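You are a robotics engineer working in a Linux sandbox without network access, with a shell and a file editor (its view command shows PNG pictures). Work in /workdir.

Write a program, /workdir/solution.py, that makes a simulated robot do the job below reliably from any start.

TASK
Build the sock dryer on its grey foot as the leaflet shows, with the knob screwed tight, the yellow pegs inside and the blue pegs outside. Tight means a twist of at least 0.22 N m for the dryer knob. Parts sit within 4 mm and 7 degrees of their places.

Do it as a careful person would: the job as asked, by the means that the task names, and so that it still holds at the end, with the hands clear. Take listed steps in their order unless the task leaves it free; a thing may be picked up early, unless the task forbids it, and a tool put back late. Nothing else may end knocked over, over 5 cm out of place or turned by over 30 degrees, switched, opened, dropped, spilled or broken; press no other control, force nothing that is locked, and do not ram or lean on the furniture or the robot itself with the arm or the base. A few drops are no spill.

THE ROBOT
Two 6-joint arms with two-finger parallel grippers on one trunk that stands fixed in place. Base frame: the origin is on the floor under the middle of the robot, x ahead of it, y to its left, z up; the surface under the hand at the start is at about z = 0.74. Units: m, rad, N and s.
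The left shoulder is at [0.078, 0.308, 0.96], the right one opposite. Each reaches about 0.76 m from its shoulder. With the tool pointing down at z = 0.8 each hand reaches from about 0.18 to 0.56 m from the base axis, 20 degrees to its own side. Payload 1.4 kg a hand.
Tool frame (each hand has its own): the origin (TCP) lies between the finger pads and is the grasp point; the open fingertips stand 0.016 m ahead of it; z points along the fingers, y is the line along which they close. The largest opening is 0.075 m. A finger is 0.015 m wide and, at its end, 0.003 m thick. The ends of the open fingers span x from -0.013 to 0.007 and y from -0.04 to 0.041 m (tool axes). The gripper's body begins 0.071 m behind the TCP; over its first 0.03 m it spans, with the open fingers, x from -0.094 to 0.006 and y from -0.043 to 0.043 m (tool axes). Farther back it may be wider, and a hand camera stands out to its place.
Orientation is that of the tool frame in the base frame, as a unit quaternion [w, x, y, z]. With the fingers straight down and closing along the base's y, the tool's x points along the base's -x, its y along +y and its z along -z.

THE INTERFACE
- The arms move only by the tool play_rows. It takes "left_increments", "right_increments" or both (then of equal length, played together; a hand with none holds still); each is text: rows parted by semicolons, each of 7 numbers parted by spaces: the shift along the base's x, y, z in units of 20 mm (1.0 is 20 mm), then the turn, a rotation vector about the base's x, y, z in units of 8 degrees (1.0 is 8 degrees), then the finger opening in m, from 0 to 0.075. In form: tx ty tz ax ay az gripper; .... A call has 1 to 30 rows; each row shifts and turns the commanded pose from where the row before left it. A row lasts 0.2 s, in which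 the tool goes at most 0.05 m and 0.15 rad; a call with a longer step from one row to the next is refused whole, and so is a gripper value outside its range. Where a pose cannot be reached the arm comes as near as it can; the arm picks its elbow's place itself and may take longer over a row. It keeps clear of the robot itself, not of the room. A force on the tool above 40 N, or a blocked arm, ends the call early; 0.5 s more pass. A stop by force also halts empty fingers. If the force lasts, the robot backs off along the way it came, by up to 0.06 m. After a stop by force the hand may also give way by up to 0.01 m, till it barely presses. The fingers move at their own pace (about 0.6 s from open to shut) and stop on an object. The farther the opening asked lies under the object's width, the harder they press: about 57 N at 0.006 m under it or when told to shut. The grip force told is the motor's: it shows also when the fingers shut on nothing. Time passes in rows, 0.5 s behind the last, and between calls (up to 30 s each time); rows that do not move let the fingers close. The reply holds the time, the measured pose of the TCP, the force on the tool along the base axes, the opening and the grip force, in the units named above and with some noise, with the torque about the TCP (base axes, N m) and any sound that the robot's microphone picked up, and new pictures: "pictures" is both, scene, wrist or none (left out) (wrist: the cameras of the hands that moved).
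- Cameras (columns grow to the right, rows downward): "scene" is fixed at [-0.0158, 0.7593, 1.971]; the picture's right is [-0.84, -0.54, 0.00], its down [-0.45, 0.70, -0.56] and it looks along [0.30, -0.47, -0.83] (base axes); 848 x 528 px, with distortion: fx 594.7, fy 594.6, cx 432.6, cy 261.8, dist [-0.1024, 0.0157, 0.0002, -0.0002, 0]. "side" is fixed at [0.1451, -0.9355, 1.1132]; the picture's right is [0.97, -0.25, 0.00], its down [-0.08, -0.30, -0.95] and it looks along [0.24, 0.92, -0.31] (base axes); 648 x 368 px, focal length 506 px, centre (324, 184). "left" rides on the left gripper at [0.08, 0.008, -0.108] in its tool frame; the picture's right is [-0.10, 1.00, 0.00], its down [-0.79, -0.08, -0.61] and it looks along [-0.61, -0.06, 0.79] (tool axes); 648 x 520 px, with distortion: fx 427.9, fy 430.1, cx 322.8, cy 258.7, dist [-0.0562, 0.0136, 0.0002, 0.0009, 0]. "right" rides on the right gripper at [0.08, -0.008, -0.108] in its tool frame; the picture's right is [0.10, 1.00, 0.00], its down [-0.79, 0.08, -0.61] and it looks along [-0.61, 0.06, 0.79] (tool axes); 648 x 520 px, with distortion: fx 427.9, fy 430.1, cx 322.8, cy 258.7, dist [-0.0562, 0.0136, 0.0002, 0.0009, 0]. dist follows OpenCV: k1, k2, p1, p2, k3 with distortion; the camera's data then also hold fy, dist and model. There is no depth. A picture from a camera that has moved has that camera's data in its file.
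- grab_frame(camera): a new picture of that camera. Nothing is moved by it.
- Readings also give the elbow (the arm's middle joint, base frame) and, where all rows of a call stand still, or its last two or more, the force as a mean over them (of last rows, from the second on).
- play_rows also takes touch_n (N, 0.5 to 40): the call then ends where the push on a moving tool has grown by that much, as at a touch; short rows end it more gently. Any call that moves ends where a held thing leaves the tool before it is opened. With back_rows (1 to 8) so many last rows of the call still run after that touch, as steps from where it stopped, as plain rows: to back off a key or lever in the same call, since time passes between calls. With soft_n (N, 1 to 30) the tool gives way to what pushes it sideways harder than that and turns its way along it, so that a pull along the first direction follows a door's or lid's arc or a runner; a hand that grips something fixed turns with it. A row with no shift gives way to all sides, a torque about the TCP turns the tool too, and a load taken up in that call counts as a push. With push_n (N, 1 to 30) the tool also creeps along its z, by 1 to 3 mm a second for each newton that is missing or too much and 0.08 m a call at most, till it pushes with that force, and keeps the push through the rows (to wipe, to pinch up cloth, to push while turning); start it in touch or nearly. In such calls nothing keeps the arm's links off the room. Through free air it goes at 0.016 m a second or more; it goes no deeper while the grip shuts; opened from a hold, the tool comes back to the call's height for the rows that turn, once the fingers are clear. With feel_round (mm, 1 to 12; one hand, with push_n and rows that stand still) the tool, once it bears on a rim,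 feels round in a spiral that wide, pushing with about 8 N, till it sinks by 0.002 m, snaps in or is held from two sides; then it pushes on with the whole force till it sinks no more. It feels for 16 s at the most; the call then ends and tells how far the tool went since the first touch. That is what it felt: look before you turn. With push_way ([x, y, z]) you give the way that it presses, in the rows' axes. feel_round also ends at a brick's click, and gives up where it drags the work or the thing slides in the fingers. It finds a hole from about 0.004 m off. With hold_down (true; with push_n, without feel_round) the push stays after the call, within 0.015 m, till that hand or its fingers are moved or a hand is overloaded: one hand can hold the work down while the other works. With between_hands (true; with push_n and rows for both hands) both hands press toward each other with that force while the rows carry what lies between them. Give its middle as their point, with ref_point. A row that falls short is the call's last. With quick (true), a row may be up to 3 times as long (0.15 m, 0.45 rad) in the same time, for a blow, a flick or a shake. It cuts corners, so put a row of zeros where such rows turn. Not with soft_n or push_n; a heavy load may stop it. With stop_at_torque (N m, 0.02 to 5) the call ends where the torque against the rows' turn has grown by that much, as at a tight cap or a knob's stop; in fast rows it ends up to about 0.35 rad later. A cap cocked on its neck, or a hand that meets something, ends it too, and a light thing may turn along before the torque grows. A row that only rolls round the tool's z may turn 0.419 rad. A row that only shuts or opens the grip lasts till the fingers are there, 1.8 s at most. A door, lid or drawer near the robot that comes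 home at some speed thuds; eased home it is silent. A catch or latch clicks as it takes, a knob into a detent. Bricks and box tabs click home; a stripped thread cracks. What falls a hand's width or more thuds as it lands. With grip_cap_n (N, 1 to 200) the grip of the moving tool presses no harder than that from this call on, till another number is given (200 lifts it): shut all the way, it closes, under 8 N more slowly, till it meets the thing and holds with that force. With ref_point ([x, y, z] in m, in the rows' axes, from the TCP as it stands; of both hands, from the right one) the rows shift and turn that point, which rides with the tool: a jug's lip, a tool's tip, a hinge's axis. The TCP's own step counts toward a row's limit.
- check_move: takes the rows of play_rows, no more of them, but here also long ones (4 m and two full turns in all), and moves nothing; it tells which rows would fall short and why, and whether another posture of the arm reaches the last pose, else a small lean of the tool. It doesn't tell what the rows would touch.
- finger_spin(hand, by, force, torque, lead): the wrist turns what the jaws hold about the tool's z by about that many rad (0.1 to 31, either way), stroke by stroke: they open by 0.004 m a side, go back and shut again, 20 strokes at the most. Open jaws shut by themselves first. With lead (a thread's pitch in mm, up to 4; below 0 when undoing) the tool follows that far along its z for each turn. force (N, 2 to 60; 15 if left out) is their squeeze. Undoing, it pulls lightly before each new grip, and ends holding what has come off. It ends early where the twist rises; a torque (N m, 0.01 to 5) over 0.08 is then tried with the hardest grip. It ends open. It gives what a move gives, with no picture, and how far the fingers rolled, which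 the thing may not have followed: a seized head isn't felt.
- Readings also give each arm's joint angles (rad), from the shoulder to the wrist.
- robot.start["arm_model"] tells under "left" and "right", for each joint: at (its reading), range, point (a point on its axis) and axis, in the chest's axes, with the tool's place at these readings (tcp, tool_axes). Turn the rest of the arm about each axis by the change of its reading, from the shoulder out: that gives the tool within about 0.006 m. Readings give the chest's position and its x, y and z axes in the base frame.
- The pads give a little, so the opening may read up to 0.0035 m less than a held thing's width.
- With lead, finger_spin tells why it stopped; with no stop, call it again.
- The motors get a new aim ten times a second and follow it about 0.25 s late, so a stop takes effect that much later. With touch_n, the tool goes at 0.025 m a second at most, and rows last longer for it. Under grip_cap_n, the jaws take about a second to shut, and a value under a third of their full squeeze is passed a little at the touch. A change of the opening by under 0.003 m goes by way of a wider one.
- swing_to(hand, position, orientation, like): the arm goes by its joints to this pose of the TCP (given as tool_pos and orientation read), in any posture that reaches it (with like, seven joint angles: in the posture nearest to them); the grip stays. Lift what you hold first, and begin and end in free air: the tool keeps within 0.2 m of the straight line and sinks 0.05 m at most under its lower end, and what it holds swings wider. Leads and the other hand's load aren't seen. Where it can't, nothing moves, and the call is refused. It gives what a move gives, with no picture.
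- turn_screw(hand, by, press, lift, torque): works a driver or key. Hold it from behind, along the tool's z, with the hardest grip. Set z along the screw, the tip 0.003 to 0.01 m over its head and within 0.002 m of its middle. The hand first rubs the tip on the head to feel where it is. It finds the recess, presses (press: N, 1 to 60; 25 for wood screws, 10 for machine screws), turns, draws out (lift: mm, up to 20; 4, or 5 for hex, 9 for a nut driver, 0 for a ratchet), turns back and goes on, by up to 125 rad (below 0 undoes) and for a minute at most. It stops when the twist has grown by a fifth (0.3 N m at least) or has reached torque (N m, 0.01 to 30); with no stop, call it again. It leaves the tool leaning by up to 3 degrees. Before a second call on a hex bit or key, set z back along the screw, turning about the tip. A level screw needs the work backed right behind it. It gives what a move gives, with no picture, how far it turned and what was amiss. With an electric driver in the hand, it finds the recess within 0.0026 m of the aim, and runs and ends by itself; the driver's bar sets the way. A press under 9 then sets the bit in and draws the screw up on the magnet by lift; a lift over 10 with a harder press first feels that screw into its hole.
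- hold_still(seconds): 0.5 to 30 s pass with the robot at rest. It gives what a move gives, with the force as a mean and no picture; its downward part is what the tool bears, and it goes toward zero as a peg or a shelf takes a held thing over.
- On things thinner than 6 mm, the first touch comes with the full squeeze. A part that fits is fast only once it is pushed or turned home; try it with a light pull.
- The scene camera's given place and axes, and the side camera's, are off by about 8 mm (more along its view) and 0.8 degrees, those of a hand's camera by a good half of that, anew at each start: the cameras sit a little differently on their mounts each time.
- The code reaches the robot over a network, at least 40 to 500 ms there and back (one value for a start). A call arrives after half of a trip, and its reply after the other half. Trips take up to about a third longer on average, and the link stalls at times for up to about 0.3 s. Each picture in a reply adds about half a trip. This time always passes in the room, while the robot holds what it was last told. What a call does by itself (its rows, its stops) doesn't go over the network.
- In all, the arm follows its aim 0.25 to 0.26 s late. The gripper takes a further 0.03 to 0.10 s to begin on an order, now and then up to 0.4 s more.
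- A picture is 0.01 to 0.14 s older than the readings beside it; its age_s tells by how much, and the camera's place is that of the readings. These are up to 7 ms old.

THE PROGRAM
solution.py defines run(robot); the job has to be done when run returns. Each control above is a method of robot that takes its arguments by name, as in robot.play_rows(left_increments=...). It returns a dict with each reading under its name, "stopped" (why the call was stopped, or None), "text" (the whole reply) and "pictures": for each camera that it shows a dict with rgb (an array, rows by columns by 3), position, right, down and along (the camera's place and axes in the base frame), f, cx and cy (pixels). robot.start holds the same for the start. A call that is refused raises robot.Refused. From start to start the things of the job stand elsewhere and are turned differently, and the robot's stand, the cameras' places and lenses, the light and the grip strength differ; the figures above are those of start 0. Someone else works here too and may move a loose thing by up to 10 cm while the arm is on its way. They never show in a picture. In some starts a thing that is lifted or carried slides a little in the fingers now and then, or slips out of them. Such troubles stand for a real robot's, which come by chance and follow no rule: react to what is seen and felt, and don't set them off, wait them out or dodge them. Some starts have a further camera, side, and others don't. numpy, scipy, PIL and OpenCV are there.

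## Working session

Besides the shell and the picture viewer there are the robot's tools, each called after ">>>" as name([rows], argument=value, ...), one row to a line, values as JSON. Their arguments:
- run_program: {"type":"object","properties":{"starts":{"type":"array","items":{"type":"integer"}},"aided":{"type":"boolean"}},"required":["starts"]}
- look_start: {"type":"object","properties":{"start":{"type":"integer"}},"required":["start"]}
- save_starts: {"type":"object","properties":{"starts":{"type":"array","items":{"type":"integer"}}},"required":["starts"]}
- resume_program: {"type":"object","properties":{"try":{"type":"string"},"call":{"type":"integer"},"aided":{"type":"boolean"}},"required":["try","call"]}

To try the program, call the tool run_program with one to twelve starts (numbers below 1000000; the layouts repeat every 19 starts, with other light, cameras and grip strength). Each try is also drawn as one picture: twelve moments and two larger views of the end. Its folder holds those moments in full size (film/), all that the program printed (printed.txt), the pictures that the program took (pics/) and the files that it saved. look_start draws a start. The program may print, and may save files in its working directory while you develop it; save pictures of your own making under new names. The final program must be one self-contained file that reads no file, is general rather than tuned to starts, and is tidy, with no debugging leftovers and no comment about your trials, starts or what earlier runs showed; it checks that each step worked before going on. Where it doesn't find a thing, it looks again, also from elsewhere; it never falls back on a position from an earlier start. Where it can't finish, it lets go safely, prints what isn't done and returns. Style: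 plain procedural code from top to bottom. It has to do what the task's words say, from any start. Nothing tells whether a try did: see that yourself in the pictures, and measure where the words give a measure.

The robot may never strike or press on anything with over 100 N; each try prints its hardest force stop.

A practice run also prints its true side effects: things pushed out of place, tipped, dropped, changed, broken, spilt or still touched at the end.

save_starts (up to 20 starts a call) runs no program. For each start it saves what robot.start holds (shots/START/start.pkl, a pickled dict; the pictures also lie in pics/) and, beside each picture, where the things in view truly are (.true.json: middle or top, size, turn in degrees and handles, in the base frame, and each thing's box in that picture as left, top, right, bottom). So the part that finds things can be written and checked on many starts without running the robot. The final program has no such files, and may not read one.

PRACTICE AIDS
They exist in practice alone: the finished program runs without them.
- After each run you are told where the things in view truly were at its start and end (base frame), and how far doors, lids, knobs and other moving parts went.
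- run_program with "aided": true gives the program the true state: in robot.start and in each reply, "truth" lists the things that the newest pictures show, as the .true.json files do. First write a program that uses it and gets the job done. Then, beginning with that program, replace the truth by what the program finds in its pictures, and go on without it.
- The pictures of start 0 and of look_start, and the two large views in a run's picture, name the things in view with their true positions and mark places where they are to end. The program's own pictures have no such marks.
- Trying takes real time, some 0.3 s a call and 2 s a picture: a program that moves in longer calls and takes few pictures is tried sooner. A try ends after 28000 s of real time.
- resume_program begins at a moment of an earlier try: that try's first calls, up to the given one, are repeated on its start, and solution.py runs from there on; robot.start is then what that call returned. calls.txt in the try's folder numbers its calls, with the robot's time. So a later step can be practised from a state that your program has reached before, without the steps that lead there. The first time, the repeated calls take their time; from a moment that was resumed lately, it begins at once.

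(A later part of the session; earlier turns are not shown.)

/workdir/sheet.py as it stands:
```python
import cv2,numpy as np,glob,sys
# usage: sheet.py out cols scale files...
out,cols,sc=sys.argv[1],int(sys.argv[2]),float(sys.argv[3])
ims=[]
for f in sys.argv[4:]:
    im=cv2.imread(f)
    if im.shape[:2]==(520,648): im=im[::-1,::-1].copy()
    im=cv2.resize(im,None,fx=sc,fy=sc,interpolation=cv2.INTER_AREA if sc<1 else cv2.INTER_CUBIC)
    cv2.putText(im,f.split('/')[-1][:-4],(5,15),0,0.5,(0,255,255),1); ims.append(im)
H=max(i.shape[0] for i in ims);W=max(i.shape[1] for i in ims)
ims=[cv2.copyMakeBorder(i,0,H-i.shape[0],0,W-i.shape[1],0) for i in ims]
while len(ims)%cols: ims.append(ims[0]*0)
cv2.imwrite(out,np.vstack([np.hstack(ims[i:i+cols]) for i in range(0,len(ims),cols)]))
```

>>> run_program(starts=[142,143,144,145,146,147,148,149,150,151,152,153])

```text
start 142: the program ran to its end; ended at 1190 s after 652 calls; force stops 0; side effects: none; picture: runs/031_start142/film.png
truly, at the start (base frame, m): dryer foot middle [0.276, 0.086, 0.766], turned 171.0 degrees; drip dish middle [0.264, 0.32, 0.753], turned -93.0 degrees; square post middle [0.481, 0.202, 0.855], turned -103.0 degrees; dryer hub middle [0.456, 0.297, 0.751], turned -116.0 degrees; dryer arm middle [0.502, -0.099, 0.749], turned 75.0 degrees; yellow sock peg middle [0.394, -0.254, 0.788], turned -85.0 degrees; blue sock peg middle [0.442, -0.25, 0.788], turned -85.0 degrees; dryer arm middle [0.202, -0.388, 0.749], turned -35.0 degrees; yellow sock peg middle [0.398, -0.3, 0.788], turned -85.0 degrees; blue sock peg middle [0.446, -0.296, 0.788], turned -85.0 degrees; dryer arm middle [0.257, -0.254, 0.759], turned -96.0 degrees; yellow sock peg middle [0.449, -0.342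, 0.788], turned -85.0 degrees; blue sock peg middle [0.402, -0.346, 0.788], turned -85.0 degrees; dryer arm middle [0.36, -0.127, 0.749], turned -176.0 degrees; yellow sock peg middle [0.453, -0.388, 0.788], turned -85.0 degrees; blue sock peg middle [0.405, -0.391, 0.788], turned -85.0 degrees
truly, at the end (base frame, m): dryer foot middle [0.286, 0.034, 0.766], turned 178.0 degrees; drip dish middle [0.286, 0.035, 0.771], turned -10.0 degrees; square post middle [0.286, 0.034, 0.865], turned 178.0 degrees; dryer hub middle [0.286, 0.034, 0.944], turned 176.0 degrees; dryer arm middle [0.291, 0.099, 0.95], turned 86.0 degrees; yellow sock peg middle [0.281, -0.028, 0.945], turned -94.0 degrees; blue sock peg middle [0.185, 0.044, 0.945], turned -4.0 degrees; dryer arm middle [0.352, 0.028, 0.95], turned -4.0 degrees; yellow sock peg middle [0.29, 0.095, 0.945], turned 86.0 degrees; blue sock peg middle [0.279, -0.068, 0.945], turned 86.0 degrees; dryer arm middle [0.281, -0.032, 0.95], turned -94.0 degrees; yellow sock peg middle [0.224, 0.039, 0.945], turned -6.0 degrees; blue sock peg middle [0.388, 0.026, 0.945], turned -4.0 degrees; dryer arm middle [0.221, 0.04, 0.95], turned 174.0 degrees; yellow sock peg middle [0.348, 0.029, 0.945], turned -5.0 degrees; blue sock peg middle [0.293, 0.135, 0.945], turned 86.0 degrees
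step end calls 652 cpu 84 troubles 1

start 143: the program ran to its end; ended at 1171 s after 669 calls; force stops 0; side effects: none; picture: runs/031_start143/film.png
truly, at the start (base frame, m): dryer foot middle [0.335, -0.021, 0.766], turned 6.0 degrees; drip dish middle [0.26, 0.358, 0.753], turned -91.0 degrees; square post middle [0.463, 0.349, 0.855], turned -79.0 degrees; dryer hub middle [0.408, 0.154, 0.751], turned 66.0 degrees; dryer arm middle [0.298, -0.417, 0.749], turned -68.0 degrees; yellow sock peg middle [0.431, -0.16, 0.788], turned -90.0 degrees; blue sock peg middle [0.479, -0.16, 0.788], turned -90.0 degrees; dryer arm middle [0.216, -0.181, 0.759], turned -80.0 degrees; yellow sock peg middle [0.431, -0.206, 0.788], turned -90.0 degrees; blue sock peg middle [0.479, -0.206, 0.788], turned -90.0 degrees; dryer arm middle [0.264, -0.173, 0.759], turned -80.0 degrees; yellow sock peg middle [0.479, -0.252, 0.788], turned -90.0 degrees; blue sock peg middle [0.431, -0.252, 0.788], turned -90.0 degrees; dryer arm middle [0.342, -0.303, 0.749], turned 111.0 degrees; yellow sock peg middle [0.479, -0.298, 0.788], turned -90.0 degrees; blue sock peg middle [0.431, -0.298, 0.788], turned -90.0 degrees
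truly, at the end (base frame, m): dryer foot middle [0.292, 0.014, 0.766], turned -1.0 degrees; drip dish middle [0.292, 0.014, 0.771], turned -89.0 degrees; square post middle [0.292, 0.013, 0.865], turned -91.0 degrees; dryer hub middle [0.292, 0.014, 0.944], turned 88.0 degrees; dryer arm middle [0.227, 0.016, 0.95], turned 178.0 degrees; yellow sock peg middle [0.29, -0.048, 0.945], turned -92.0 degrees; blue sock peg middle [0.288, -0.088, 0.945], turned -92.0 degrees; dryer arm middle [0.358, 0.011, 0.95], turned -2.0 degrees; yellow sock peg middle [0.23, 0.016, 0.945], turned -2.0 degrees; blue sock peg middle [0.297, 0.115, 0.945], turned -92.0 degrees; dryer arm middle [0.29, -0.052, 0.95], turned -92.0 degrees; yellow sock peg middle [0.355, 0.011, 0.945], turned -2.0 degrees; blue sock peg middle [0.191, 0.018, 0.945], turned -2.0 degrees; dryer arm middle [0.296, 0.079, 0.95], turned 87.0 degrees; yellow sock peg middle [0.296, 0.076, 0.945], turned 87.0 degrees; blue sock peg middle [0.394, 0.009, 0.945], turned -2.0 degrees
step end calls 669 cpu 79 troubles 0

start 144: the program ran to its end; ended at 1463 s after 850 calls; force stops 0; side effects: none; picture: runs/031_start144/film.png
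truly, at the start (base frame, m): dryer foot middle [0.43, 0.008, 0.766], turned 93.0 degrees; drip dish middle [0.266, 0.265, 0.753], turned -88.0 degrees; square post middle [0.487, 0.196, 0.855], turned -102.0 degrees; dryer hub middle [0.244, 0.085, 0.751], turned 32.0 degrees; dryer arm middle [0.181, -0.346, 0.759], turned -90.0 degrees; yellow sock peg middle [0.455, -0.303, 0.788], turned -96.0 degrees; blue sock peg middle [0.503, -0.309, 0.788], turned -96.0 degrees; dryer arm middle [0.339, -0.475, 0.746], turned -134.0 degrees; yellow sock peg middle [0.45, -0.349, 0.788], turned -96.0 degrees; blue sock peg middle [0.498, -0.354, 0.788], turned -96.0 degrees; dryer arm middle [0.255, -0.221, 0.749], turned 35.0 degrees; yellow sock peg middle [0.493, -0.4, 0.788], turned -96.0 degrees; blue sock peg middle [0.445, -0.395, 0.788], turned -96.0 degrees; dryer arm middle [0.392, -0.165, 0.749], turned -99.0 degrees; yellow sock peg middle [0.488, -0.446, 0.788], turned -96.0 degrees; blue sock peg middle [0.44, -0.441, 0.788], turned -96.0 degrees
truly, at the end (base frame, m): dryer foot middle [0.277, 0.017, 0.766], turned 90.0 degrees; drip dish middle [0.276, 0.017, 0.771], turned -88.0 degrees; square post middle [0.277, 0.017, 0.865], turned -90.0 degrees; dryer hub middle [0.276, 0.017, 0.944], turned 89.0 degrees; dryer arm middle [0.342, 0.016, 0.95], turned -1.0 degrees; yellow sock peg middle [0.275, -0.045, 0.945], turned -90.0 degrees; blue sock peg middle [0.277, 0.119, 0.945], turned -90.0 degrees; dryer arm middle [0.275, -0.048, 0.95], turned -91.0 degrees; yellow sock peg middle [0.214, 0.018, 0.945], turned 0.0 degrees; blue sock peg middle [0.378, 0.016, 0.945], turned 1.0 degrees; dryer arm middle [0.277, 0.083, 0.95], turned 90.0 degrees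; yellow sock peg middle [0.278, 0.08, 0.945], turned 91.0 degrees; blue sock peg middle [0.275, -0.084, 0.945], turned -91.0 degrees; dryer arm middle [0.211, 0.018, 0.95], turned 180.0 degrees; yellow sock peg middle [0.338, 0.016, 0.945], turned -1.0 degrees; blue sock peg middle [0.175, 0.018, 0.945], turned 0.0 degrees
step end calls 850 cpu 98 troubles 3

start 145: the program ran to its end; ended at 1258 s after 752 calls; force stops 0; side effects: none; picture: runs/031_start145/film.png
truly, at the start (base frame, m): dryer foot middle [0.284, 0.062, 0.766], turned -38.0 degrees; drip dish middle [0.293, 0.362, 0.753], turned -92.0 degrees; square post middle [0.477, 0.25, 0.855], turned -97.0 degrees; dryer hub middle [0.46, 0.471, 0.751], turned 93.0 degrees; dryer arm middle [0.211, -0.099, 0.749], turned -177.0 degrees; yellow sock peg middle [0.437, -0.18, 0.788], turned -93.0 degrees; blue sock peg middle [0.485, -0.183, 0.788], turned -93.0 degrees; dryer arm middle [0.427, -0.446, 0.749], turned 101.0 degrees; yellow sock peg middle [0.434, -0.226, 0.788], turned -93.0 degrees; blue sock peg middle [0.482, -0.228, 0.788], turned -93.0 degrees; dryer arm middle [0.314, -0.3, 0.759], turned -92.0 degrees; yellow sock peg middle [0.48, -0.274, 0.788], turned -93.0 degrees; blue sock peg middle [0.432, -0.272, 0.788], turned -93.0 degrees; dryer arm middle [0.461, -0.114, 0.749], turned 7.0 degrees; yellow sock peg middle [0.477, -0.32, 0.788], turned -93.0 degrees; blue sock peg middle [0.429, -0.317, 0.788], turned -93.0 degrees
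truly, at the end (base frame, m): dryer foot middle [0.285, 0.02, 0.766], turned -2.0 degrees; drip dish middle [0.285, 0.021, 0.771], turned 23.0 degrees; square post middle [0.285, 0.02, 0.865], turned -92.0 degrees; dryer hub middle [0.285, 0.02, 0.944], turned -92.0 degrees; dryer arm middle [0.35, 0.017, 0.95], turned -2.0 degrees; yellow sock peg middle [0.283, -0.042, 0.945], turned -91.0 degrees; blue sock peg middle [0.289, 0.122, 0.945], turned -92.0 degrees; dryer arm middle [0.288, 0.085, 0.95], turned 87.0 degrees; yellow sock peg middle [0.347, 0.018, 0.945], turned 0.0 degrees; blue sock peg middle [0.282, -0.082, 0.945], turned -90.0 degrees; dryer arm middle [0.283, -0.046, 0.95], turned -91.0 degrees; yellow sock peg middle [0.288, 0.082, 0.945], turned -92.0 degrees; blue sock peg middle [0.387, 0.016, 0.945], turned -1.0 degrees; dryer arm middle [0.219, 0.023, 0.95], turned 178.0 degrees; yellow sock peg middle [0.223, 0.022, 0.945], turned -2.0 degrees; blue sock peg middle [0.183, 0.024, 0.945], turned -3.0 degrees
step end calls 752 cpu 94 troubles 2

start 146: the program ran to its end; ended at 1385 s after 699 calls; force stops 0; side effects: none; picture: runs/031_start146/film.png
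truly, at the start (base frame, m): dryer foot middle [0.385, 0.147, 0.766], turned 41.0 degrees; drip dish middle [0.389, 0.435, 0.753], turned -97.0 degrees; square post middle [0.58, 0.392, 0.855], turned -83.0 degrees; dryer hub middle [0.68, 0.53, 0.751], turned 62.0 degrees; dryer arm middle [0.285, -0.212, 0.759], turned -101.0 degrees; yellow sock peg middle [0.527, -0.155, 0.788], turned -88.0 degrees; blue sock peg middle [0.574, -0.153, 0.788], turned -88.0 degrees; dryer arm middle [0.433, -0.032, 0.749], turned 177.0 degrees; yellow sock peg middle [0.528, -0.201, 0.788], turned -88.0 degrees; blue sock peg middle [0.576, -0.199, 0.788], turned -88.0 degrees; dryer arm middle [0.379, -0.23, 0.759], turned -101.0 degrees; yellow sock peg middle [0.577, -0.245, 0.788], turned -88.0 degrees; blue sock peg middle [0.529, -0.247, 0.788], turned -88.0 degrees; dryer arm middle [0.427, -0.238, 0.759], turned -101.0 degrees; yellow sock peg middle [0.579, -0.291, 0.788], turned -88.0 degrees; blue sock peg middle [0.531, -0.293, 0.788], turned -88.0 degrees
truly, at the end (base frame, m): dryer foot middle [0.299, 0.029, 0.766], turned -4.0 degrees; drip dish middle [0.299, 0.029, 0.771], turned -102.0 degrees; square post middle [0.299, 0.029, 0.865], turned -94.0 degrees; dryer hub middle [0.299, 0.029, 0.944], turned -4.0 degrees; dryer arm middle [0.364, 0.024, 0.95], turned -4.0 degrees; yellow sock peg middle [0.304, 0.091, 0.945], turned -94.0 degrees; blue sock peg middle [0.4, 0.021, 0.945], turned -2.0 degrees; dryer arm middle [0.304, 0.095, 0.95], turned 86.0 degrees; yellow sock peg middle [0.237, 0.037, 0.945], turned -8.0 degrees; blue sock peg middle [0.307, 0.131, 0.945], turned -97.0 degrees; dryer arm middle [0.234, 0.037, 0.95], turned 172.0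 degrees; yellow sock peg middle [0.36, 0.024, 0.945], turned -4.0 degrees; blue sock peg middle [0.198, 0.043, 0.945], turned -8.0 degrees; dryer arm middle [0.297, -0.036, 0.95], turned -91.0 degrees; yellow sock peg middle [0.297, -0.033, 0.945], turned -92.0 degrees; blue sock peg middle [0.296, -0.073, 0.945], turned -91.0 degrees
step end calls 699 cpu 70 troubles 1

start 147: the program ran to its end; ended at 1462 s after 691 calls; force stops 0; side effects: none; picture: runs/031_start147/film.png
truly, at the start (base frame, m): dryer foot middle [0.336, 0.098, 0.766], turned -158.0 degrees; drip dish middle [0.267, 0.354, 0.753], turned -89.0 degrees; square post middle [0.462, 0.257, 0.855], turned -102.0 degrees; dryer hub middle [0.442, 0.423, 0.751], turned 31.0 degrees; dryer arm middle [0.249, -0.079, 0.749], turned 6.0 degrees; yellow sock peg middle [0.391, -0.178, 0.788], turned -90.0 degrees; blue sock peg middle [0.439, -0.178, 0.788], turned -90.0 degrees; dryer arm middle [0.203, -0.266, 0.759], turned -95.0 degrees; yellow sock peg middle [0.391, -0.224, 0.788], turned -90.0 degrees; blue sock peg middle [0.439, -0.224, 0.788], turned -90.0 degrees; dryer arm middle [0.486, -0.071, 0.749], turned 5.0 degrees; yellow sock peg middle [0.439, -0.27, 0.788], turned -90.0 degrees; blue sock peg middle [0.391, -0.27, 0.788], turned -90.0 degrees; dryer arm middle [0.603, -0.347, 0.749], turned 135.0 degrees; yellow sock peg middle [0.439, -0.316, 0.788], turned -90.0 degrees; blue sock peg middle [0.391, -0.316, 0.788], turned -90.0 degrees
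truly, at the end (base frame, m): dryer foot middle [0.285, 0.024, 0.766], turned 179.0 degrees; drip dish middle [0.284, 0.025, 0.771], turned -89.0 degrees; square post middle [0.285, 0.024, 0.865], turned 180.0 degrees; dryer hub middle [0.284, 0.025, 0.944], turned -91.0 degrees; dryer arm middle [0.219, 0.026, 0.95], turned 180.0 degrees; yellow sock peg middle [0.284, -0.037, 0.945], turned -90.0 degrees; blue sock peg middle [0.283, -0.077, 0.945], turned -91.0 degrees; dryer arm middle [0.35, 0.027, 0.95], turned 3.0 degrees; yellow sock peg middle [0.222, 0.026, 0.945], turned 0.0 degrees; blue sock peg middle [0.287, 0.127, 0.945], turned -91.0 degrees; dryer arm middle [0.284, -0.041, 0.95], turned -90.0 degrees; yellow sock peg middle [0.286, 0.087, 0.945], turned -91.0 degrees; blue sock peg middle [0.182, 0.025, 0.945], turned 0.0 degrees; dryer arm middle [0.286, 0.09, 0.95], turned 89.0 degrees; yellow sock peg middle [0.346, 0.027, 0.945], turned 0.0 degrees; blue sock peg middle [0.386, 0.029, 0.945], turned 2.0 degrees
step end calls 691 cpu 88 troubles 1

start 148: the program ran to its end; ended at 2718 s after 1400 calls; force stops 0; side effects: dryer yellow1 is still touched; dryer yellow1 does not stay where it was left; picture: runs/031_start148/film.png
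truly, at the start (base frame, m): dryer foot middle [0.457, -0.091, 0.766], turned 89.0 degrees; drip dish middle [0.282, 0.287, 0.753], turned -94.0 degrees; square post middle [0.476, 0.22, 0.855], turned -97.0 degrees; dryer hub middle [0.275, 0.073, 0.751], turned 13.0 degrees; dryer arm middle [0.341, -0.083, 0.749], turned -93.0 degrees; yellow sock peg middle [0.421, -0.239, 0.788], turned -88.0 degrees; blue sock peg middle [0.469, -0.237, 0.788], turned -88.0 degrees; dryer arm middle [0.188, -0.051, 0.749], turned -65.0 degrees; yellow sock peg middle [0.423, -0.285, 0.788], turned -88.0 degrees; blue sock peg middle [0.471, -0.283, 0.788], turned -88.0 degrees; dryer arm middle [0.547, -0.423, 0.749], turned 33.0 degrees; yellow sock peg middle [0.473, -0.329, 0.788], turned -88.0 degrees; blue sock peg middle [0.425, -0.331, 0.788], turned -88.0 degrees; dryer arm middle [0.318, -0.465, 0.749], turned -149.0 degrees; yellow sock peg middle [0.475, -0.375, 0.788], turned -88.0 degrees; blue sock peg middle [0.427, -0.377, 0.788], turned -88.0 degrees
truly, at the end (base frame, m): dryer foot middle [0.297, 0.048, 0.766], turned 74.0 degrees; drip dish middle [0.297, 0.049, 0.771], turned -111.0 degrees; square post middle [0.297, 0.05, 0.865], turned -106.0 degrees; dryer hub middle [0.298, 0.052, 0.944], turned -16.0 degrees; dryer arm middle [0.361, 0.035, 0.95], turned -14.0 degrees; yellow sock peg middle [0.255, -0.176, 0.749], turned 130.0 degrees; blue sock peg middle [0.47, -0.237, 0.788], turned -87.0 degrees; dryer arm middle [0.28, -0.011, 0.952], turned -106.0 degrees; yellow sock peg middle [0.317, 0.112, 0.962], turned -103.0 degrees; blue sock peg middle [0.471, -0.283, 0.788], turned -87.0 degrees; dryer arm middle [0.317, 0.115, 0.948],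 turned 73.0 degrees; yellow sock peg middle [0.281, -0.007, 0.947], turned 74.0 degrees; blue sock peg middle [0.426, -0.331, 0.788], turned -88.0 degrees; dryer arm middle [0.235, 0.071, 0.95], turned 163.0 degrees; yellow sock peg middle [0.506, 0.016, 0.749], turned -75.0 degrees; blue sock peg middle [0.428, -0.377, 0.788], turned -87.0 degrees
ended: SystemExit('too many calls')
step yellow 1 calls 1401 cpu 206 troubles 18

start 149: the program ran to its end; ended at 1405 s after 755 calls; force stops 0; side effects: none; picture: runs/031_start149/film.png
truly, at the start (base frame, m): dryer foot middle [0.432, -0.027, 0.766], turned -98.0 degrees; drip dish middle [0.334, 0.234, 0.753], turned -86.0 degrees; square post middle [0.523, 0.158, 0.855], turned -94.0 degrees; dryer hub middle [0.511, 0.314, 0.751], turned -165.0 degrees; dryer arm middle [0.422, -0.152, 0.749], turned -165.0 degrees; yellow sock peg middle [0.467, -0.271, 0.788], turned -84.0 degrees; blue sock peg middle [0.515, -0.266, 0.788], turned -84.0 degrees; dryer arm middle [0.273, -0.014, 0.749], turned 23.0 degrees; yellow sock peg middle [0.472, -0.317, 0.788], turned -84.0 degrees; blue sock peg middle [0.52, -0.312, 0.788], turned -84.0 degrees; dryer arm middle [0.306, -0.361, 0.759], turned -71.0 degrees; yellow sock peg middle [0.525, -0.358, 0.788], turned -84.0 degrees; blue sock peg middle [0.477, -0.363, 0.788], turned -84.0 degrees; dryer arm middle [0.351, -0.346, 0.759], turned -71.0 degrees; yellow sock peg middle [0.53, -0.403, 0.788], turned -84.0 degrees; blue sock peg middle [0.482, -0.408, 0.788], turned -84.0 degrees
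truly, at the end (base frame, m): dryer foot middle [0.309, 0.019, 0.766], turned -92.0 degrees; drip dish middle [0.309, 0.02, 0.771], turned 5.0 degrees; square post middle [0.309, 0.019, 0.865], turned 179.0 degrees; dryer hub middle [0.309, 0.019, 0.944], turned 179.0 degrees; dryer arm middle [0.244, 0.023, 0.95], turned 176.0 degrees; yellow sock peg middle [0.371, 0.018, 0.945], turned -1.0 degrees; blue sock peg middle [0.411, 0.017, 0.945], turned -1.0 degrees; dryer arm middle [0.308, -0.047, 0.95], turned -91.0 degrees; yellow sock peg middle [0.31, 0.081, 0.945], turned 89.0 degrees; blue sock peg middle [0.311, 0.121, 0.945], turned 89.0 degrees; dryer arm middle [0.311, 0.085, 0.95], turned 89.0 degrees; yellow sock peg middle [0.247, 0.022, 0.945], turned -4.0 degrees; blue sock peg middle [0.307, -0.083, 0.945], turned -89.0 degrees; dryer arm middle [0.375, 0.017, 0.95], turned -1.0 degrees; yellow sock peg middle [0.308, -0.043, 0.945], turned 88.0 degrees; blue sock peg middle [0.207, 0.025, 0.945], turned -4.0 degrees
step end calls 755 cpu 83 troubles 2

start 150: the program ran to its end; ended at 1284 s after 710 calls; force stops 0; side effects: none; picture: runs/031_start150/film.png
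truly, at the start (base frame, m): dryer foot middle [0.411, 0.066, 0.766], turned -157.0 degrees; drip dish middle [0.275, 0.326, 0.753], turned -81.0 degrees; square post middle [0.481, 0.246, 0.855], turned -93.0 degrees; dryer hub middle [0.464, 0.382, 0.751], turned -91.0 degrees; dryer arm middle [0.237, -0.404, 0.749], turned -1.0 degrees; yellow sock peg middle [0.402, -0.166, 0.788], turned -93.0 degrees; blue sock peg middle [0.45, -0.168, 0.788], turned -93.0 degrees; dryer arm middle [0.201, -0.145, 0.749], turned -1.0 degrees; yellow sock peg middle [0.399, -0.212, 0.788], turned -93.0 degrees; blue sock peg middle [0.447, -0.214, 0.788], turned -93.0 degrees; dryer arm middle [0.427, -0.504, 0.749], turned 58.0 degrees; yellow sock peg middle [0.445, -0.26, 0.788], turned -93.0 degrees; blue sock peg middle [0.397, -0.257, 0.788], turned -93.0 degrees; dryer arm middle [0.325, -0.296, 0.759], turned -90.0 degrees; yellow sock peg middle [0.442, -0.306, 0.788], turned -93.0 degrees; blue sock peg middle [0.394, -0.303, 0.788], turned -93.0 degrees
truly, at the end (base frame, m): dryer foot middle [0.301, 0.024, 0.766], turned 177.0 degrees; drip dish middle [0.3, 0.024, 0.771], turned -83.0 degrees; square post middle [0.301, 0.024, 0.865], turned -93.0 degrees; dryer hub middle [0.3, 0.024, 0.944], turned -93.0 degrees; dryer arm middle [0.235, 0.028, 0.95], turned 176.0 degrees; yellow sock peg middle [0.362, 0.022, 0.945], turned -3.0 degrees; blue sock peg middle [0.299, -0.078, 0.945], turned -93.0 degrees; dryer arm middle [0.366, 0.022, 0.95], turned -1.0 degrees; yellow sock peg middle [0.299, -0.038, 0.945], turned -91.0 degrees; blue sock peg middle [0.309, 0.125, 0.945], turned -94.0 degrees; dryer arm middle [0.306, 0.089, 0.95], turned 85.0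 degrees; yellow sock peg middle [0.306, 0.085, 0.945], turned -95.0 degrees; blue sock peg middle [0.198, 0.03, 0.945], turned -4.0 degrees; dryer arm middle [0.299, -0.042, 0.95], turned -91.0 degrees; yellow sock peg middle [0.239, 0.028, 0.945], turned -4.0 degrees; blue sock peg middle [0.403, 0.022, 0.945], turned -1.0 degrees
step end calls 710 cpu 112 troubles 1

start 151: the program ran to its end; ended at 1326 s after 707 calls; force stops 0; side effects: none; picture: runs/031_start151/film.png
truly, at the start (base frame, m): dryer foot middle [0.447, 0.067, 0.766], turned -110.0 degrees; drip dish middle [0.333, 0.31, 0.753], turned -90.0 degrees; square post middle [0.512, 0.265, 0.855], turned -82.0 degrees; dryer hub middle [0.545, 0.386, 0.751], turned 27.0 degrees; dryer arm middle [0.296, -0.349, 0.749], turned -5.0 degrees; yellow sock peg middle [0.506, -0.214, 0.788], turned -85.0 degrees; blue sock peg middle [0.554, -0.21, 0.788], turned -85.0 degrees; dryer arm middle [0.376, -0.131, 0.749], turned 103.0 degrees; yellow sock peg middle [0.511, -0.26, 0.788], turned -85.0 degrees; blue sock peg middle [0.559, -0.256, 0.788], turned -85.0 degrees; dryer arm middle [0.372, -0.319, 0.759], turned -120.0 degrees; yellow sock peg middle [0.563, -0.301, 0.788], turned -85.0 degrees; blue sock peg middle [0.515, -0.306, 0.788], turned -85.0 degrees; dryer arm middle [0.304, 0.079, 0.749], turned -108.0 degrees; yellow sock peg middle [0.567, -0.347, 0.788], turned -85.0 degrees; blue sock peg middle [0.52, -0.352, 0.788], turned -85.0 degrees
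truly, at the end (base frame, m): dryer foot middle [0.298, 0.044, 0.766], turned -92.0 degrees; drip dish middle [0.297, 0.044, 0.771], turned -5.0 degrees; square post middle [0.298, 0.044, 0.865], turned 178.0 degrees; dryer hub middle [0.298, 0.044, 0.944], turned -2.0 degrees; dryer arm middle [0.233, 0.049, 0.95], turned 174.0 degrees; yellow sock peg middle [0.236, 0.049, 0.945], turned -6.0 degrees; blue sock peg middle [0.302, 0.146, 0.945], turned -93.0 degrees; dryer arm middle [0.301, 0.11, 0.95], turned 87.0 degrees; yellow sock peg middle [0.296, -0.018, 0.945], turned -92.0 degrees; blue sock peg middle [0.399, 0.039, 0.945], turned -3.0 degrees; dryer arm middle [0.295, -0.022, 0.95], turned -92.0 degrees; yellow sock peg middle [0.3, 0.106, 0.945], turned -93.0 degrees; blue sock peg middle [0.295, -0.058, 0.945], turned 88.0 degrees; dryer arm middle [0.363, 0.04, 0.95], turned -3.0 degrees; yellow sock peg middle [0.36, 0.041, 0.945], turned -3.0 degrees; blue sock peg middle [0.197, 0.053, 0.945], turned -5.0 degrees
step end calls 707 cpu 76 troubles 2

start 152: the program ran to its end; ended at 1200 s after 681 calls; force stops 0; side effects: none; picture: runs/031_start152/film.png
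truly, at the start (base frame, m): dryer foot middle [0.355, -0.033, 0.766], turned 170.0 degrees; drip dish middle [0.382, 0.398, 0.753], turned -97.0 degrees; square post middle [0.536, 0.207, 0.855], turned -96.0 degrees; dryer hub middle [0.607, 0.376, 0.751], turned 139.0 degrees; dryer arm middle [0.357, -0.398, 0.746], turned -96.0 degrees; yellow sock peg middle [0.514, -0.186, 0.788], turned -102.0 degrees; blue sock peg middle [0.561, -0.196, 0.788], turned -102.0 degrees; dryer arm middle [0.491, 0.091, 0.749], turned 71.0 degrees; yellow sock peg middle [0.504, -0.231, 0.788], turned -102.0 degrees; blue sock peg middle [0.551, -0.241, 0.788], turned -102.0 degrees; dryer arm middle [0.307, -0.246, 0.759], turned -89.0 degrees; yellow sock peg middle [0.542, -0.286, 0.788], turned -102.0 degrees; blue sock peg middle [0.495, -0.276, 0.788], turned -102.0 degrees; dryer arm middle [0.373, 0.107, 0.749], turned 69.0 degrees; yellow sock peg middle [0.533, -0.331, 0.788], turned -102.0 degrees; blue sock peg middle [0.486, -0.321, 0.788], turned -102.0 degrees
truly, at the end (base frame, m): dryer foot middle [0.29, 0.019, 0.766], turned 179.0 degrees; drip dish middle [0.29, 0.019, 0.771], turned -97.0 degrees; square post middle [0.29, 0.019, 0.865], turned 179.0 degrees; dryer hub middle [0.29, 0.019, 0.944], turned 89.0 degrees; dryer arm middle [0.287, 0.084, 0.95], turned 93.0 degrees; yellow sock peg middle [0.288, 0.081, 0.945], turned -87.0 degrees; blue sock peg middle [0.285, -0.083, 0.945], turned -92.0 degrees; dryer arm middle [0.356, 0.017, 0.95], turned -1.0 degrees; yellow sock peg middle [0.287, -0.043, 0.945], turned -93.0 degrees; blue sock peg middle [0.392, 0.016, 0.945], turned 0.0 degrees; dryer arm middle [0.287, -0.047, 0.95], turned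 -93.0 degrees; yellow sock peg middle [0.228, 0.017, 0.945], turned 3.0 degrees; blue sock peg middle [0.285, 0.12, 0.945], turned -88.0 degrees; dryer arm middle [0.224, 0.017, 0.95], turned -177.0 degrees; yellow sock peg middle [0.352, 0.017, 0.945], turned -1.0 degrees; blue sock peg middle [0.188, 0.015, 0.945], turned 3.0 degrees
step end calls 681 cpu 84 troubles 2

start 153: the program ran to its end; ended at 1275 s after 721 calls; force stops 0; side effects: none; picture: runs/031_start153/film.png
truly, at the start (base frame, m): dryer foot middle [0.344, 0.102, 0.766], turned 12.0 degrees; drip dish middle [0.319, 0.38, 0.753], turned -85.0 degrees; square post middle [0.538, 0.398, 0.855], turned -109.0 degrees; dryer hub middle [0.536, 0.276, 0.751], turned -140.0 degrees; dryer arm middle [0.232, -0.213, 0.759], turned -106.0 degrees; yellow sock peg middle [0.505, -0.101, 0.788], turned -103.0 degrees; blue sock peg middle [0.551, -0.112, 0.788], turned -103.0 degrees; dryer arm middle [0.404, -0.102, 0.749], turned -133.0 degrees; yellow sock peg middle [0.494, -0.146, 0.788], turned -103.0 degrees; blue sock peg middle [0.541, -0.157, 0.788], turned -103.0 degrees; dryer arm middle [0.324, -0.241, 0.759], turned -106.0 degrees; yellow sock peg middle [0.53, -0.202, 0.788], turned -103.0 degrees; blue sock peg middle [0.483, -0.191, 0.788], turned -103.0 degrees; dryer arm middle [0.368, -0.048, 0.749], turned 30.0 degrees; yellow sock peg middle [0.519, -0.247, 0.788], turned -103.0 degrees; blue sock peg middle [0.473, -0.235, 0.788], turned -103.0 degrees
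truly, at the end (base frame, m): dryer foot middle [0.289, 0.031, 0.766], turned -2.0 degrees; drip dish middle [0.288, 0.031, 0.771], turned -85.0 degrees; square post middle [0.289, 0.031, 0.865], turned 178.0 degrees; dryer hub middle [0.289, 0.031, 0.944], turned 178.0 degrees; dryer arm middle [0.354, 0.025, 0.95], turned -6.0 degrees; yellow sock peg middle [0.291, 0.094, 0.945], turned -91.0 degrees; blue sock peg middle [0.391, 0.021, 0.945], turned -6.0 degrees; dryer arm middle [0.223, 0.03, 0.95], turned -178.0 degrees; yellow sock peg middle [0.35, 0.025, 0.945], turned -4.0 degrees; blue sock peg middle [0.293, 0.134, 0.945], turned -91.0 degrees; dryer arm middle [0.286, -0.035, 0.95], turned -92.0 degrees; yellow sock peg middle [0.286, -0.031, 0.945], turned -92.0 degrees; blue sock peg middle [0.187, 0.029, 0.945], turned 0.0 degrees; dryer arm middle [0.292, 0.097, 0.95], turned 88.0 degrees; yellow sock peg middle [0.227, 0.031, 0.945], turned 1.0 degrees; blue sock peg middle [0.284, -0.071, 0.945], turned -92.0 degrees
step end calls 721 cpu 84 troubles 2
```

```bash
cd /workdir; cp solution_029_final.py solution.py; grep -n "== step" runs/031_start148/log.txt; awk '/== step knob/{f=1} f{print}' runs/031_start148/log.txt | cut -c1-230 | head -130
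```

```text
1:== step the foot call 15 pics 12 cpu 27
5:== step dish 1 call 97 pics 23 cpu 33
13:== step post 1 call 127 pics 28 cpu 35
25:== step hub 1 call 161 pics 35 cpu 39
34:== step arm 1 call 189 pics 41 cpu 41
43:== step arm 2 call 234 pics 51 cpu 48
53:== step arm 3 call 277 pics 60 cpu 55
68:== step arm 4 call 328 pics 71 cpu 62
78:== step knob 1 call 368 pics 80 cpu 71
87:== step tightening the knob call 401 pics 87 cpu 78
114:== step yellow 1 call 500 pics 90 cpu 79
== step knob 1 call 368 pics 80 cpu 71
take knob left 0.8
    align l 97 68 n23 94 n89 46 n16 86 n31 98 n100 [-1.8 -5.4 -1.6 -0.1  0.  -0.5]
    align l 95 90 n31 93 n87 82 n37 84 n41 98 n91 [ 0.4 -0.3 -0.2 -0.1  0.1 -0. ]
    align r 85 89 n27 98 n83 80 n64 94 n101 81 n85 [-2.1  0.6  2.1  0.   0.   0.3]

  peck knob l [-0.2  0.5 10.9]    [-1.4 -0.2  7. ] [ 1. -1.  5.]    align l 99 93 n25 92 n47 96 n80 99 n86 100 n11 [ 0.6 -0.4 -1.2 -0.1 -0.2  0.2]
  thread [-0.6  1.3  7.8]
    check knob 96 85 [-0.1  0.3  7.5]
== step tightening the knob call 401 pics 87 cpu 78
  stroke 109 0.06 [-0.6 -2.   4.4] 0.0386
  stroke 109 0.08 [-0.9 -1.6  3.3] 0.0377
  stroke 109 0.06 [ 0.2 -0.4  1.7] 0.0379
  stroke 109 0.08 [ 0.  -0.4  1. ] 0.0386
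  stroke 109 0.07 [ 1.1 -1.2  1.7] 0.0369
  stroke 109 0.06 [ 0.4 -0.3  1.9] 0.0387
  stroke 109 0.09 [-0.1 -0.6  1.3] 0.0367
  stroke 109 0.09 [-0.4 -0.4  2. ] 0.0384
  stroke 109 0.03 [-0.3 -1.9  1.5] 0.0382
  stroke 109 0.04 [ 0.2 -1.   2. ] 0.0373
  stroke 109 0.08 [ 0.3 -1.4  1.5] 0.0387
  stroke 109 0.08 [ 0.4 -1.6  1.9] 0.0369
  stroke 109 0.07 [ 0.5 -1.   1.3] 0.0385
  stroke 109 0.09 [-0.5 -0.9  1.4] 0.0374
  stroke 109 0.10 [ 0.7 -0.8  1.4] 0.0378
  stroke 108 0.19 [ 1.  -0.2  1.6] 0.0382
  [487 stopped: stopped in row 3 (left hand): the torque grew by the amount asked; the commanded pose is now the measured one]
  lead 0.06 10.0 0.28 [0.15, 0.0, 0.28] [-0.3, 0.5, 4.1]
  lead 0.07 12.3 0.32 [0.01, 0.05, 0.32] [-1.0, -0.7, 2.8]
  lead 0.09 14.8 0.35 [0.1, 0.01, 0.34] [0.2, -1.8, 4.5]
  lead 0.10 18.0 0.30 [0.09, 0.07, 0.29] [-0.2, -1.5, 4.8]
  lead 0.12 22.0 0.40 [-0.03, 0.02, 0.4] [0.0, -0.9, 1.8]
  lead 0.14 26.7 0.51 [0.06, -0.03, 0.51] [0.1, -1.2, 3.5]
  stroke 31 0.51 [1.  0.3 2.4] 0.0368
    check knob 99 83 [-0.3  0.1  1.2]
  again hub 81 [ 1.3  0.5  0.   0.   0.  -2.4]
== step yellow 1 call 500 pics 90 cpu 79
take yellow6 right 1.1
    align r 87 90 n44 [-0.2 -2.3  0.7  0.1 -0.   0.4]
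    align r 90 95 n46 [-0.1 -0.5  0.6  0.  -0.1  0.2]

  peck yellow6 r [-0.   0.5 54.6]    [-0.2 -0.  40.7] [2. 1. 2.]
  push    [-2.1  0.3 -1.9] [0. 1. 1.]  SLID yellow6 [ 5. -1. -9.  0. -8. -0.] 88
    align r 88 76 n40 [ 0.3  2.4 -3.4  1.2  0.4  0.2]
  home [-0.4 -0.7  5. ]

  sway 3    [-2.2 -0.9  5.7] [ 0. -1.  7.]  SLID yellow6 [ -2.  -0.  -0.  -0. -14.  -0.] 83
    align r 83 31 n15   home [ 8.8 -1.7 15.4]

  sway 4    [-0.3 -2.7 17.2] [2. 1. 8.]  SLID yellow6 [ -3.   0.  11.  -0. -25.   0.] 93
    align r 93 51 n29   home [18.8 -3.7 30.2]

  outtrying again: out of reach
  @526

  outtrying again: out of reach
  @526
  [529 stopped: stopped in row 23 (right hand): the held thing left the tool; the commanded pose is now the measured one]
trying again: the yellow6 slipped out of the right hand
  @529
not found so far: yellow
take yellow0 right 1.1
    align r 84 24 n8     align l 69 41 n30     align l 71 43 n31   again hub 66 [  3.1  26.1   0.    0.    0.  -14.9]
trying again: the place of the yellow0 is not where it was
  @574
    align r 88 66 n28 [ 0.5 -1.6 -0.   0.  -0.   0.3]
    align r 83 83 n37 [ 0.5 -1.3  0.6  0.2  0.1  0.8]

  peck yellow0 r [-1.6  2.1 59.9]    [-7.5  3.6 60.6] [-2. -3. 15.]
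  draw yellow0 r [-0.1 -5.5 61.8]    [-0.7  6.8 60.9] [-3.  0.  3.]    [ 0.1  3.8 59.9] [ 2. -1.  8.]    [-1.9  2.1 59.8] [ 1. -2. 12.]
  sway 2    [ 1.1 -0.8 59.9] [-2. -1.  6.]    [-1.1  0.4 59.8] [ 1. -1. 11.]    align r 86 83 n35 [ 0.6 -1.7 -0.7  0.2  0.   0.4]
    align l 82 82 n81 [-0.1  1.  -1.7 -0.   0.1 -0.1]

  peck yellow0 r [-4.   1.4 62.2]trying again: the yellow0 touches sooner than thought
  @606

  out    [-3.4  1.2 52.7] [-2. -0.  1.]
  out    [-2.8  1.5 52.6] [-3. -2. -1.]
  out    [-2.9  1.3 52.7] [-2. -1.  1.]
  out    [-2.6  1.  52.6] [-2. -2.  0.]take yellow0 right 0.7
trying again: could not grip the yellow0
  @630
take yellow7 right 1.1
    align r 82 75 n29 [ 0.8  2.6  1.1  0.  -0.   0.7]
    align r 85 86 n34 [ 1.6 -0.7  0.4  0.1  0.3  0.4]

  peck yellow7 r [ 1.4 -0.9 61.1]    [ 5.  -3.6 60.9] [-2. -6. 15.]
  draw yellow7 r [ 1.2 -5.3 62. ]    [ 0.8  4.8 61.2] [ 2. -0.  7.]    [ 1.5  1.  59.8] [-2. -2.  8.]    [ 5.8 -2.3 60.6] [-2. -4. 14.]
  sway 2    [ 0.6 -1.7 60.2] [-1. -1.  6.]    [ 6.5 -3.1 60.9] [ 0. -1. 12.]    align r 85 85 n35 [-0.4 -2.5 -0.5  0.4 -0.1  0.6]
    align l 92 86 n78 [-0.2  1.1 -1.8 -0.4  0.2 -0.1]

  peck yellow7 r [ 4.4 -3.1 62.6]trying again: the yellow7 touches sooner than thought
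  @674

  out    [ 2.7 -2.2 53. ] [-1. -1.  2.]
  out    [ 2.8 -1.4 52.7] [-2. -1.  1.]
  out    [ 2.2 -1.5 52.9] [-1. -1.  1.]
  out    [ 1.9 -0.9 52.9] [-2.  0.  1.]  SLID yellow7 [ -4.  -0. -11.  -0.  -2.  -0.] 82
    align r 82 73 n31 [-0.3 -0.8 -1.9 -0.1  0.   0.8]
    align r 87 75 n33 [ 1.  -1.8  0.1  0.8 -0.  -0.2]

  peck yellow7 r [-2.3  1.3 52.3]    [-1.9  1.5 50.6] [-0. -1.  7.]
  draw yellow7 r [-0.8 -5.1 53.6]    [-2.4  6.  51.1] [ 2. -1.  5.]    [-3.3  0.8 49.3] [-3. -4.  5.]    [-2.4 -0.4 49.5] [ 0. -2. 10.]
  sway 2    [-2.9 -0.9 50.2] [-2. -3.  3.]    [-1.6 -1.  50.1] [ 1. -2.  8.]
  out    [-8.9  1.8 48.9] [-1. -2.  0.]
  out    [-8.9  2.6 48.7] [-1. -2. -0.]
  out    [-8.9  2.7 48.7] [-1. -2. -1.]
  out    [-9.   2.6 48.8] [-1. -3.  0.]    align r 89 70 n41 [-3.6 -0.7  2.5 -0.3  0.7 -0.4]
    align l 87 89 n77 [ 0.9  6.1 -5.9  0.7 -0.5 -0.4]

  peck yellow7 r [-5.8  2.9 53.3]    [-5.   2.7 52.9] [ 0. -3. 11.]
  draw yellow7 r [-3.5  6.1 55.3]    [-4.2 -2.9 54.3] [-3. -4.  6.]    [-5.3  1.1 52.7] [-2. -3. 11.]    [-3.7  2.5 52.6] [-1. -4. 13.]
  sway 2    [-5.7  2.7 52.8] [-2. -4.  7.]    [-4.   3.4 52.7] [-0. -4. 12.]
  out    [-10.1   1.5  51.9] [-2. -2.  2.]
  out    [-10.6   3.8  51.9] [-3. -2.  2.]
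  out    [-10.3   3.2  52.1] [-1. -2.  2.]
  out    [-10.5   3.3  52.1] [-1. -4.  2.]    align r 90 73 n37 [-3.1  1.1  0.8  0.   0.4 -0.7]
    align l 88 91 n77 [ 0.8  2.7 -2.3  0.4 -0.2 -0.1]

  peck yellow7 r [-9.   2.2 53.8]    [-7.8  2.2 53.4] [-0. -5. 13.]
  draw yellow7 r [-5.5 -2.4 54.9]    [-7.2  5.6 54.3] [ 1. -5. 10.]    [-6.8  3.3 53.1] [-2. -7. 12.]    [-6.5  1.5 53.6] [-2. -6. 16.]
  sway 2    [-7.4  2.1 53.5] [-3. -5. 10.]    [-6.3  2.5 53.7] [-1. -5. 15.]
  out    [-10.2   2.8  53.9] [-2. -2.  3.]
  out    [-10.8   3.4  53.8] [-2. -2.  3.]
  out    [-11.4   3.3  53.3] [-2. -2.  3.]
  out    [-11.    3.7  53.2] [-2. -1.  2.]    align r 90 70 n36 [-2.9  0.1  0.5 -0.   0.  -0.8]
    align l 87 88 n74 [ 0.8  1.8 -1.1  0.4 -0.1 -0.1]

  peck yellow7 r [-7.9  2.5 54.1]    [-6.9  2.4 54.1] [-2. -5. 14.]
  draw yellow7 r [-6.   8.1 55.8]    [-5.8  1.2 55.2] [-4. -5.  9.]    [-7.3  4.6 53.7] [-1. -5. 14.]    [-5.4  3.9 53.6] [-2. -6. 17.]
```

```bash
cd /workdir && ls runs/031_start148/o0[56]*.jpg | sed 's/.*o0//; s/.jpg//' | tr '\n' ' '; python sheet.py v/a.png 4 0.36 $(ls runs/031_start148/o05[0-2]*.jpg runs/031_start148/o05[7-9]*.jpg runs/031_start148/o06[0-2]*.jpg | head -16); awk '/== step yellow 1/{f=1} f{print}' runs/031_start148/log.txt | grep -A1 "trying again\|^take\|not found" | grep -o "trying again.*\|@.*\|take .*\|not found.*" | tr '\n' ';' | cut -c1-2500
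```

```text
500 503 509 513 515 520 523 526 532 534 536 538 541 543 545 547 549 551 553 555 560 567 569 571 572 574 578 580 598 600 619 622 633 643 646 648 666 668 683 685 take yellow6 right 1.1;trying again: out of reach;@526;trying again: out of reach;@526;trying again: the yellow6 slipped out of the right hand;@529;not found so far: yellow;take yellow0 right 1.1;trying again: the place of the yellow0 is not where it was;@574;trying again: the yellow0 touches sooner than thought;@606;trying again: could not grip the yellow0;@630;take yellow7 right 1.1;trying again: the yellow7 touches sooner than thought;@674;trying again: the yellow7 does not go in;@800;trying again: the yellow7 does not go in;@905;not found so far: yellow;trying again: the yellow7 is not where it was;@942;take yellow0 right 1.1;trying again: could not grip the yellow0;@953;take yellow1 right 1.2;trying again: the yellow1 touches sooner than thought;@1011;trying again: the yellow1 does not go in;@1140;trying again: the yellow1 does not go in;@1261;take yellow1 right 0.9;trying again: the yellow1 is not where it was;@1298;take yellow0 right 1.7;trying again: could not grip the yellow0;@1311;take yellow1 right 1.9;trying again: the yellow1 touches sooner than thought;@1335;trying again: the yellow1 is not where it was;@1357;take yellow1 right 1.1;
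```

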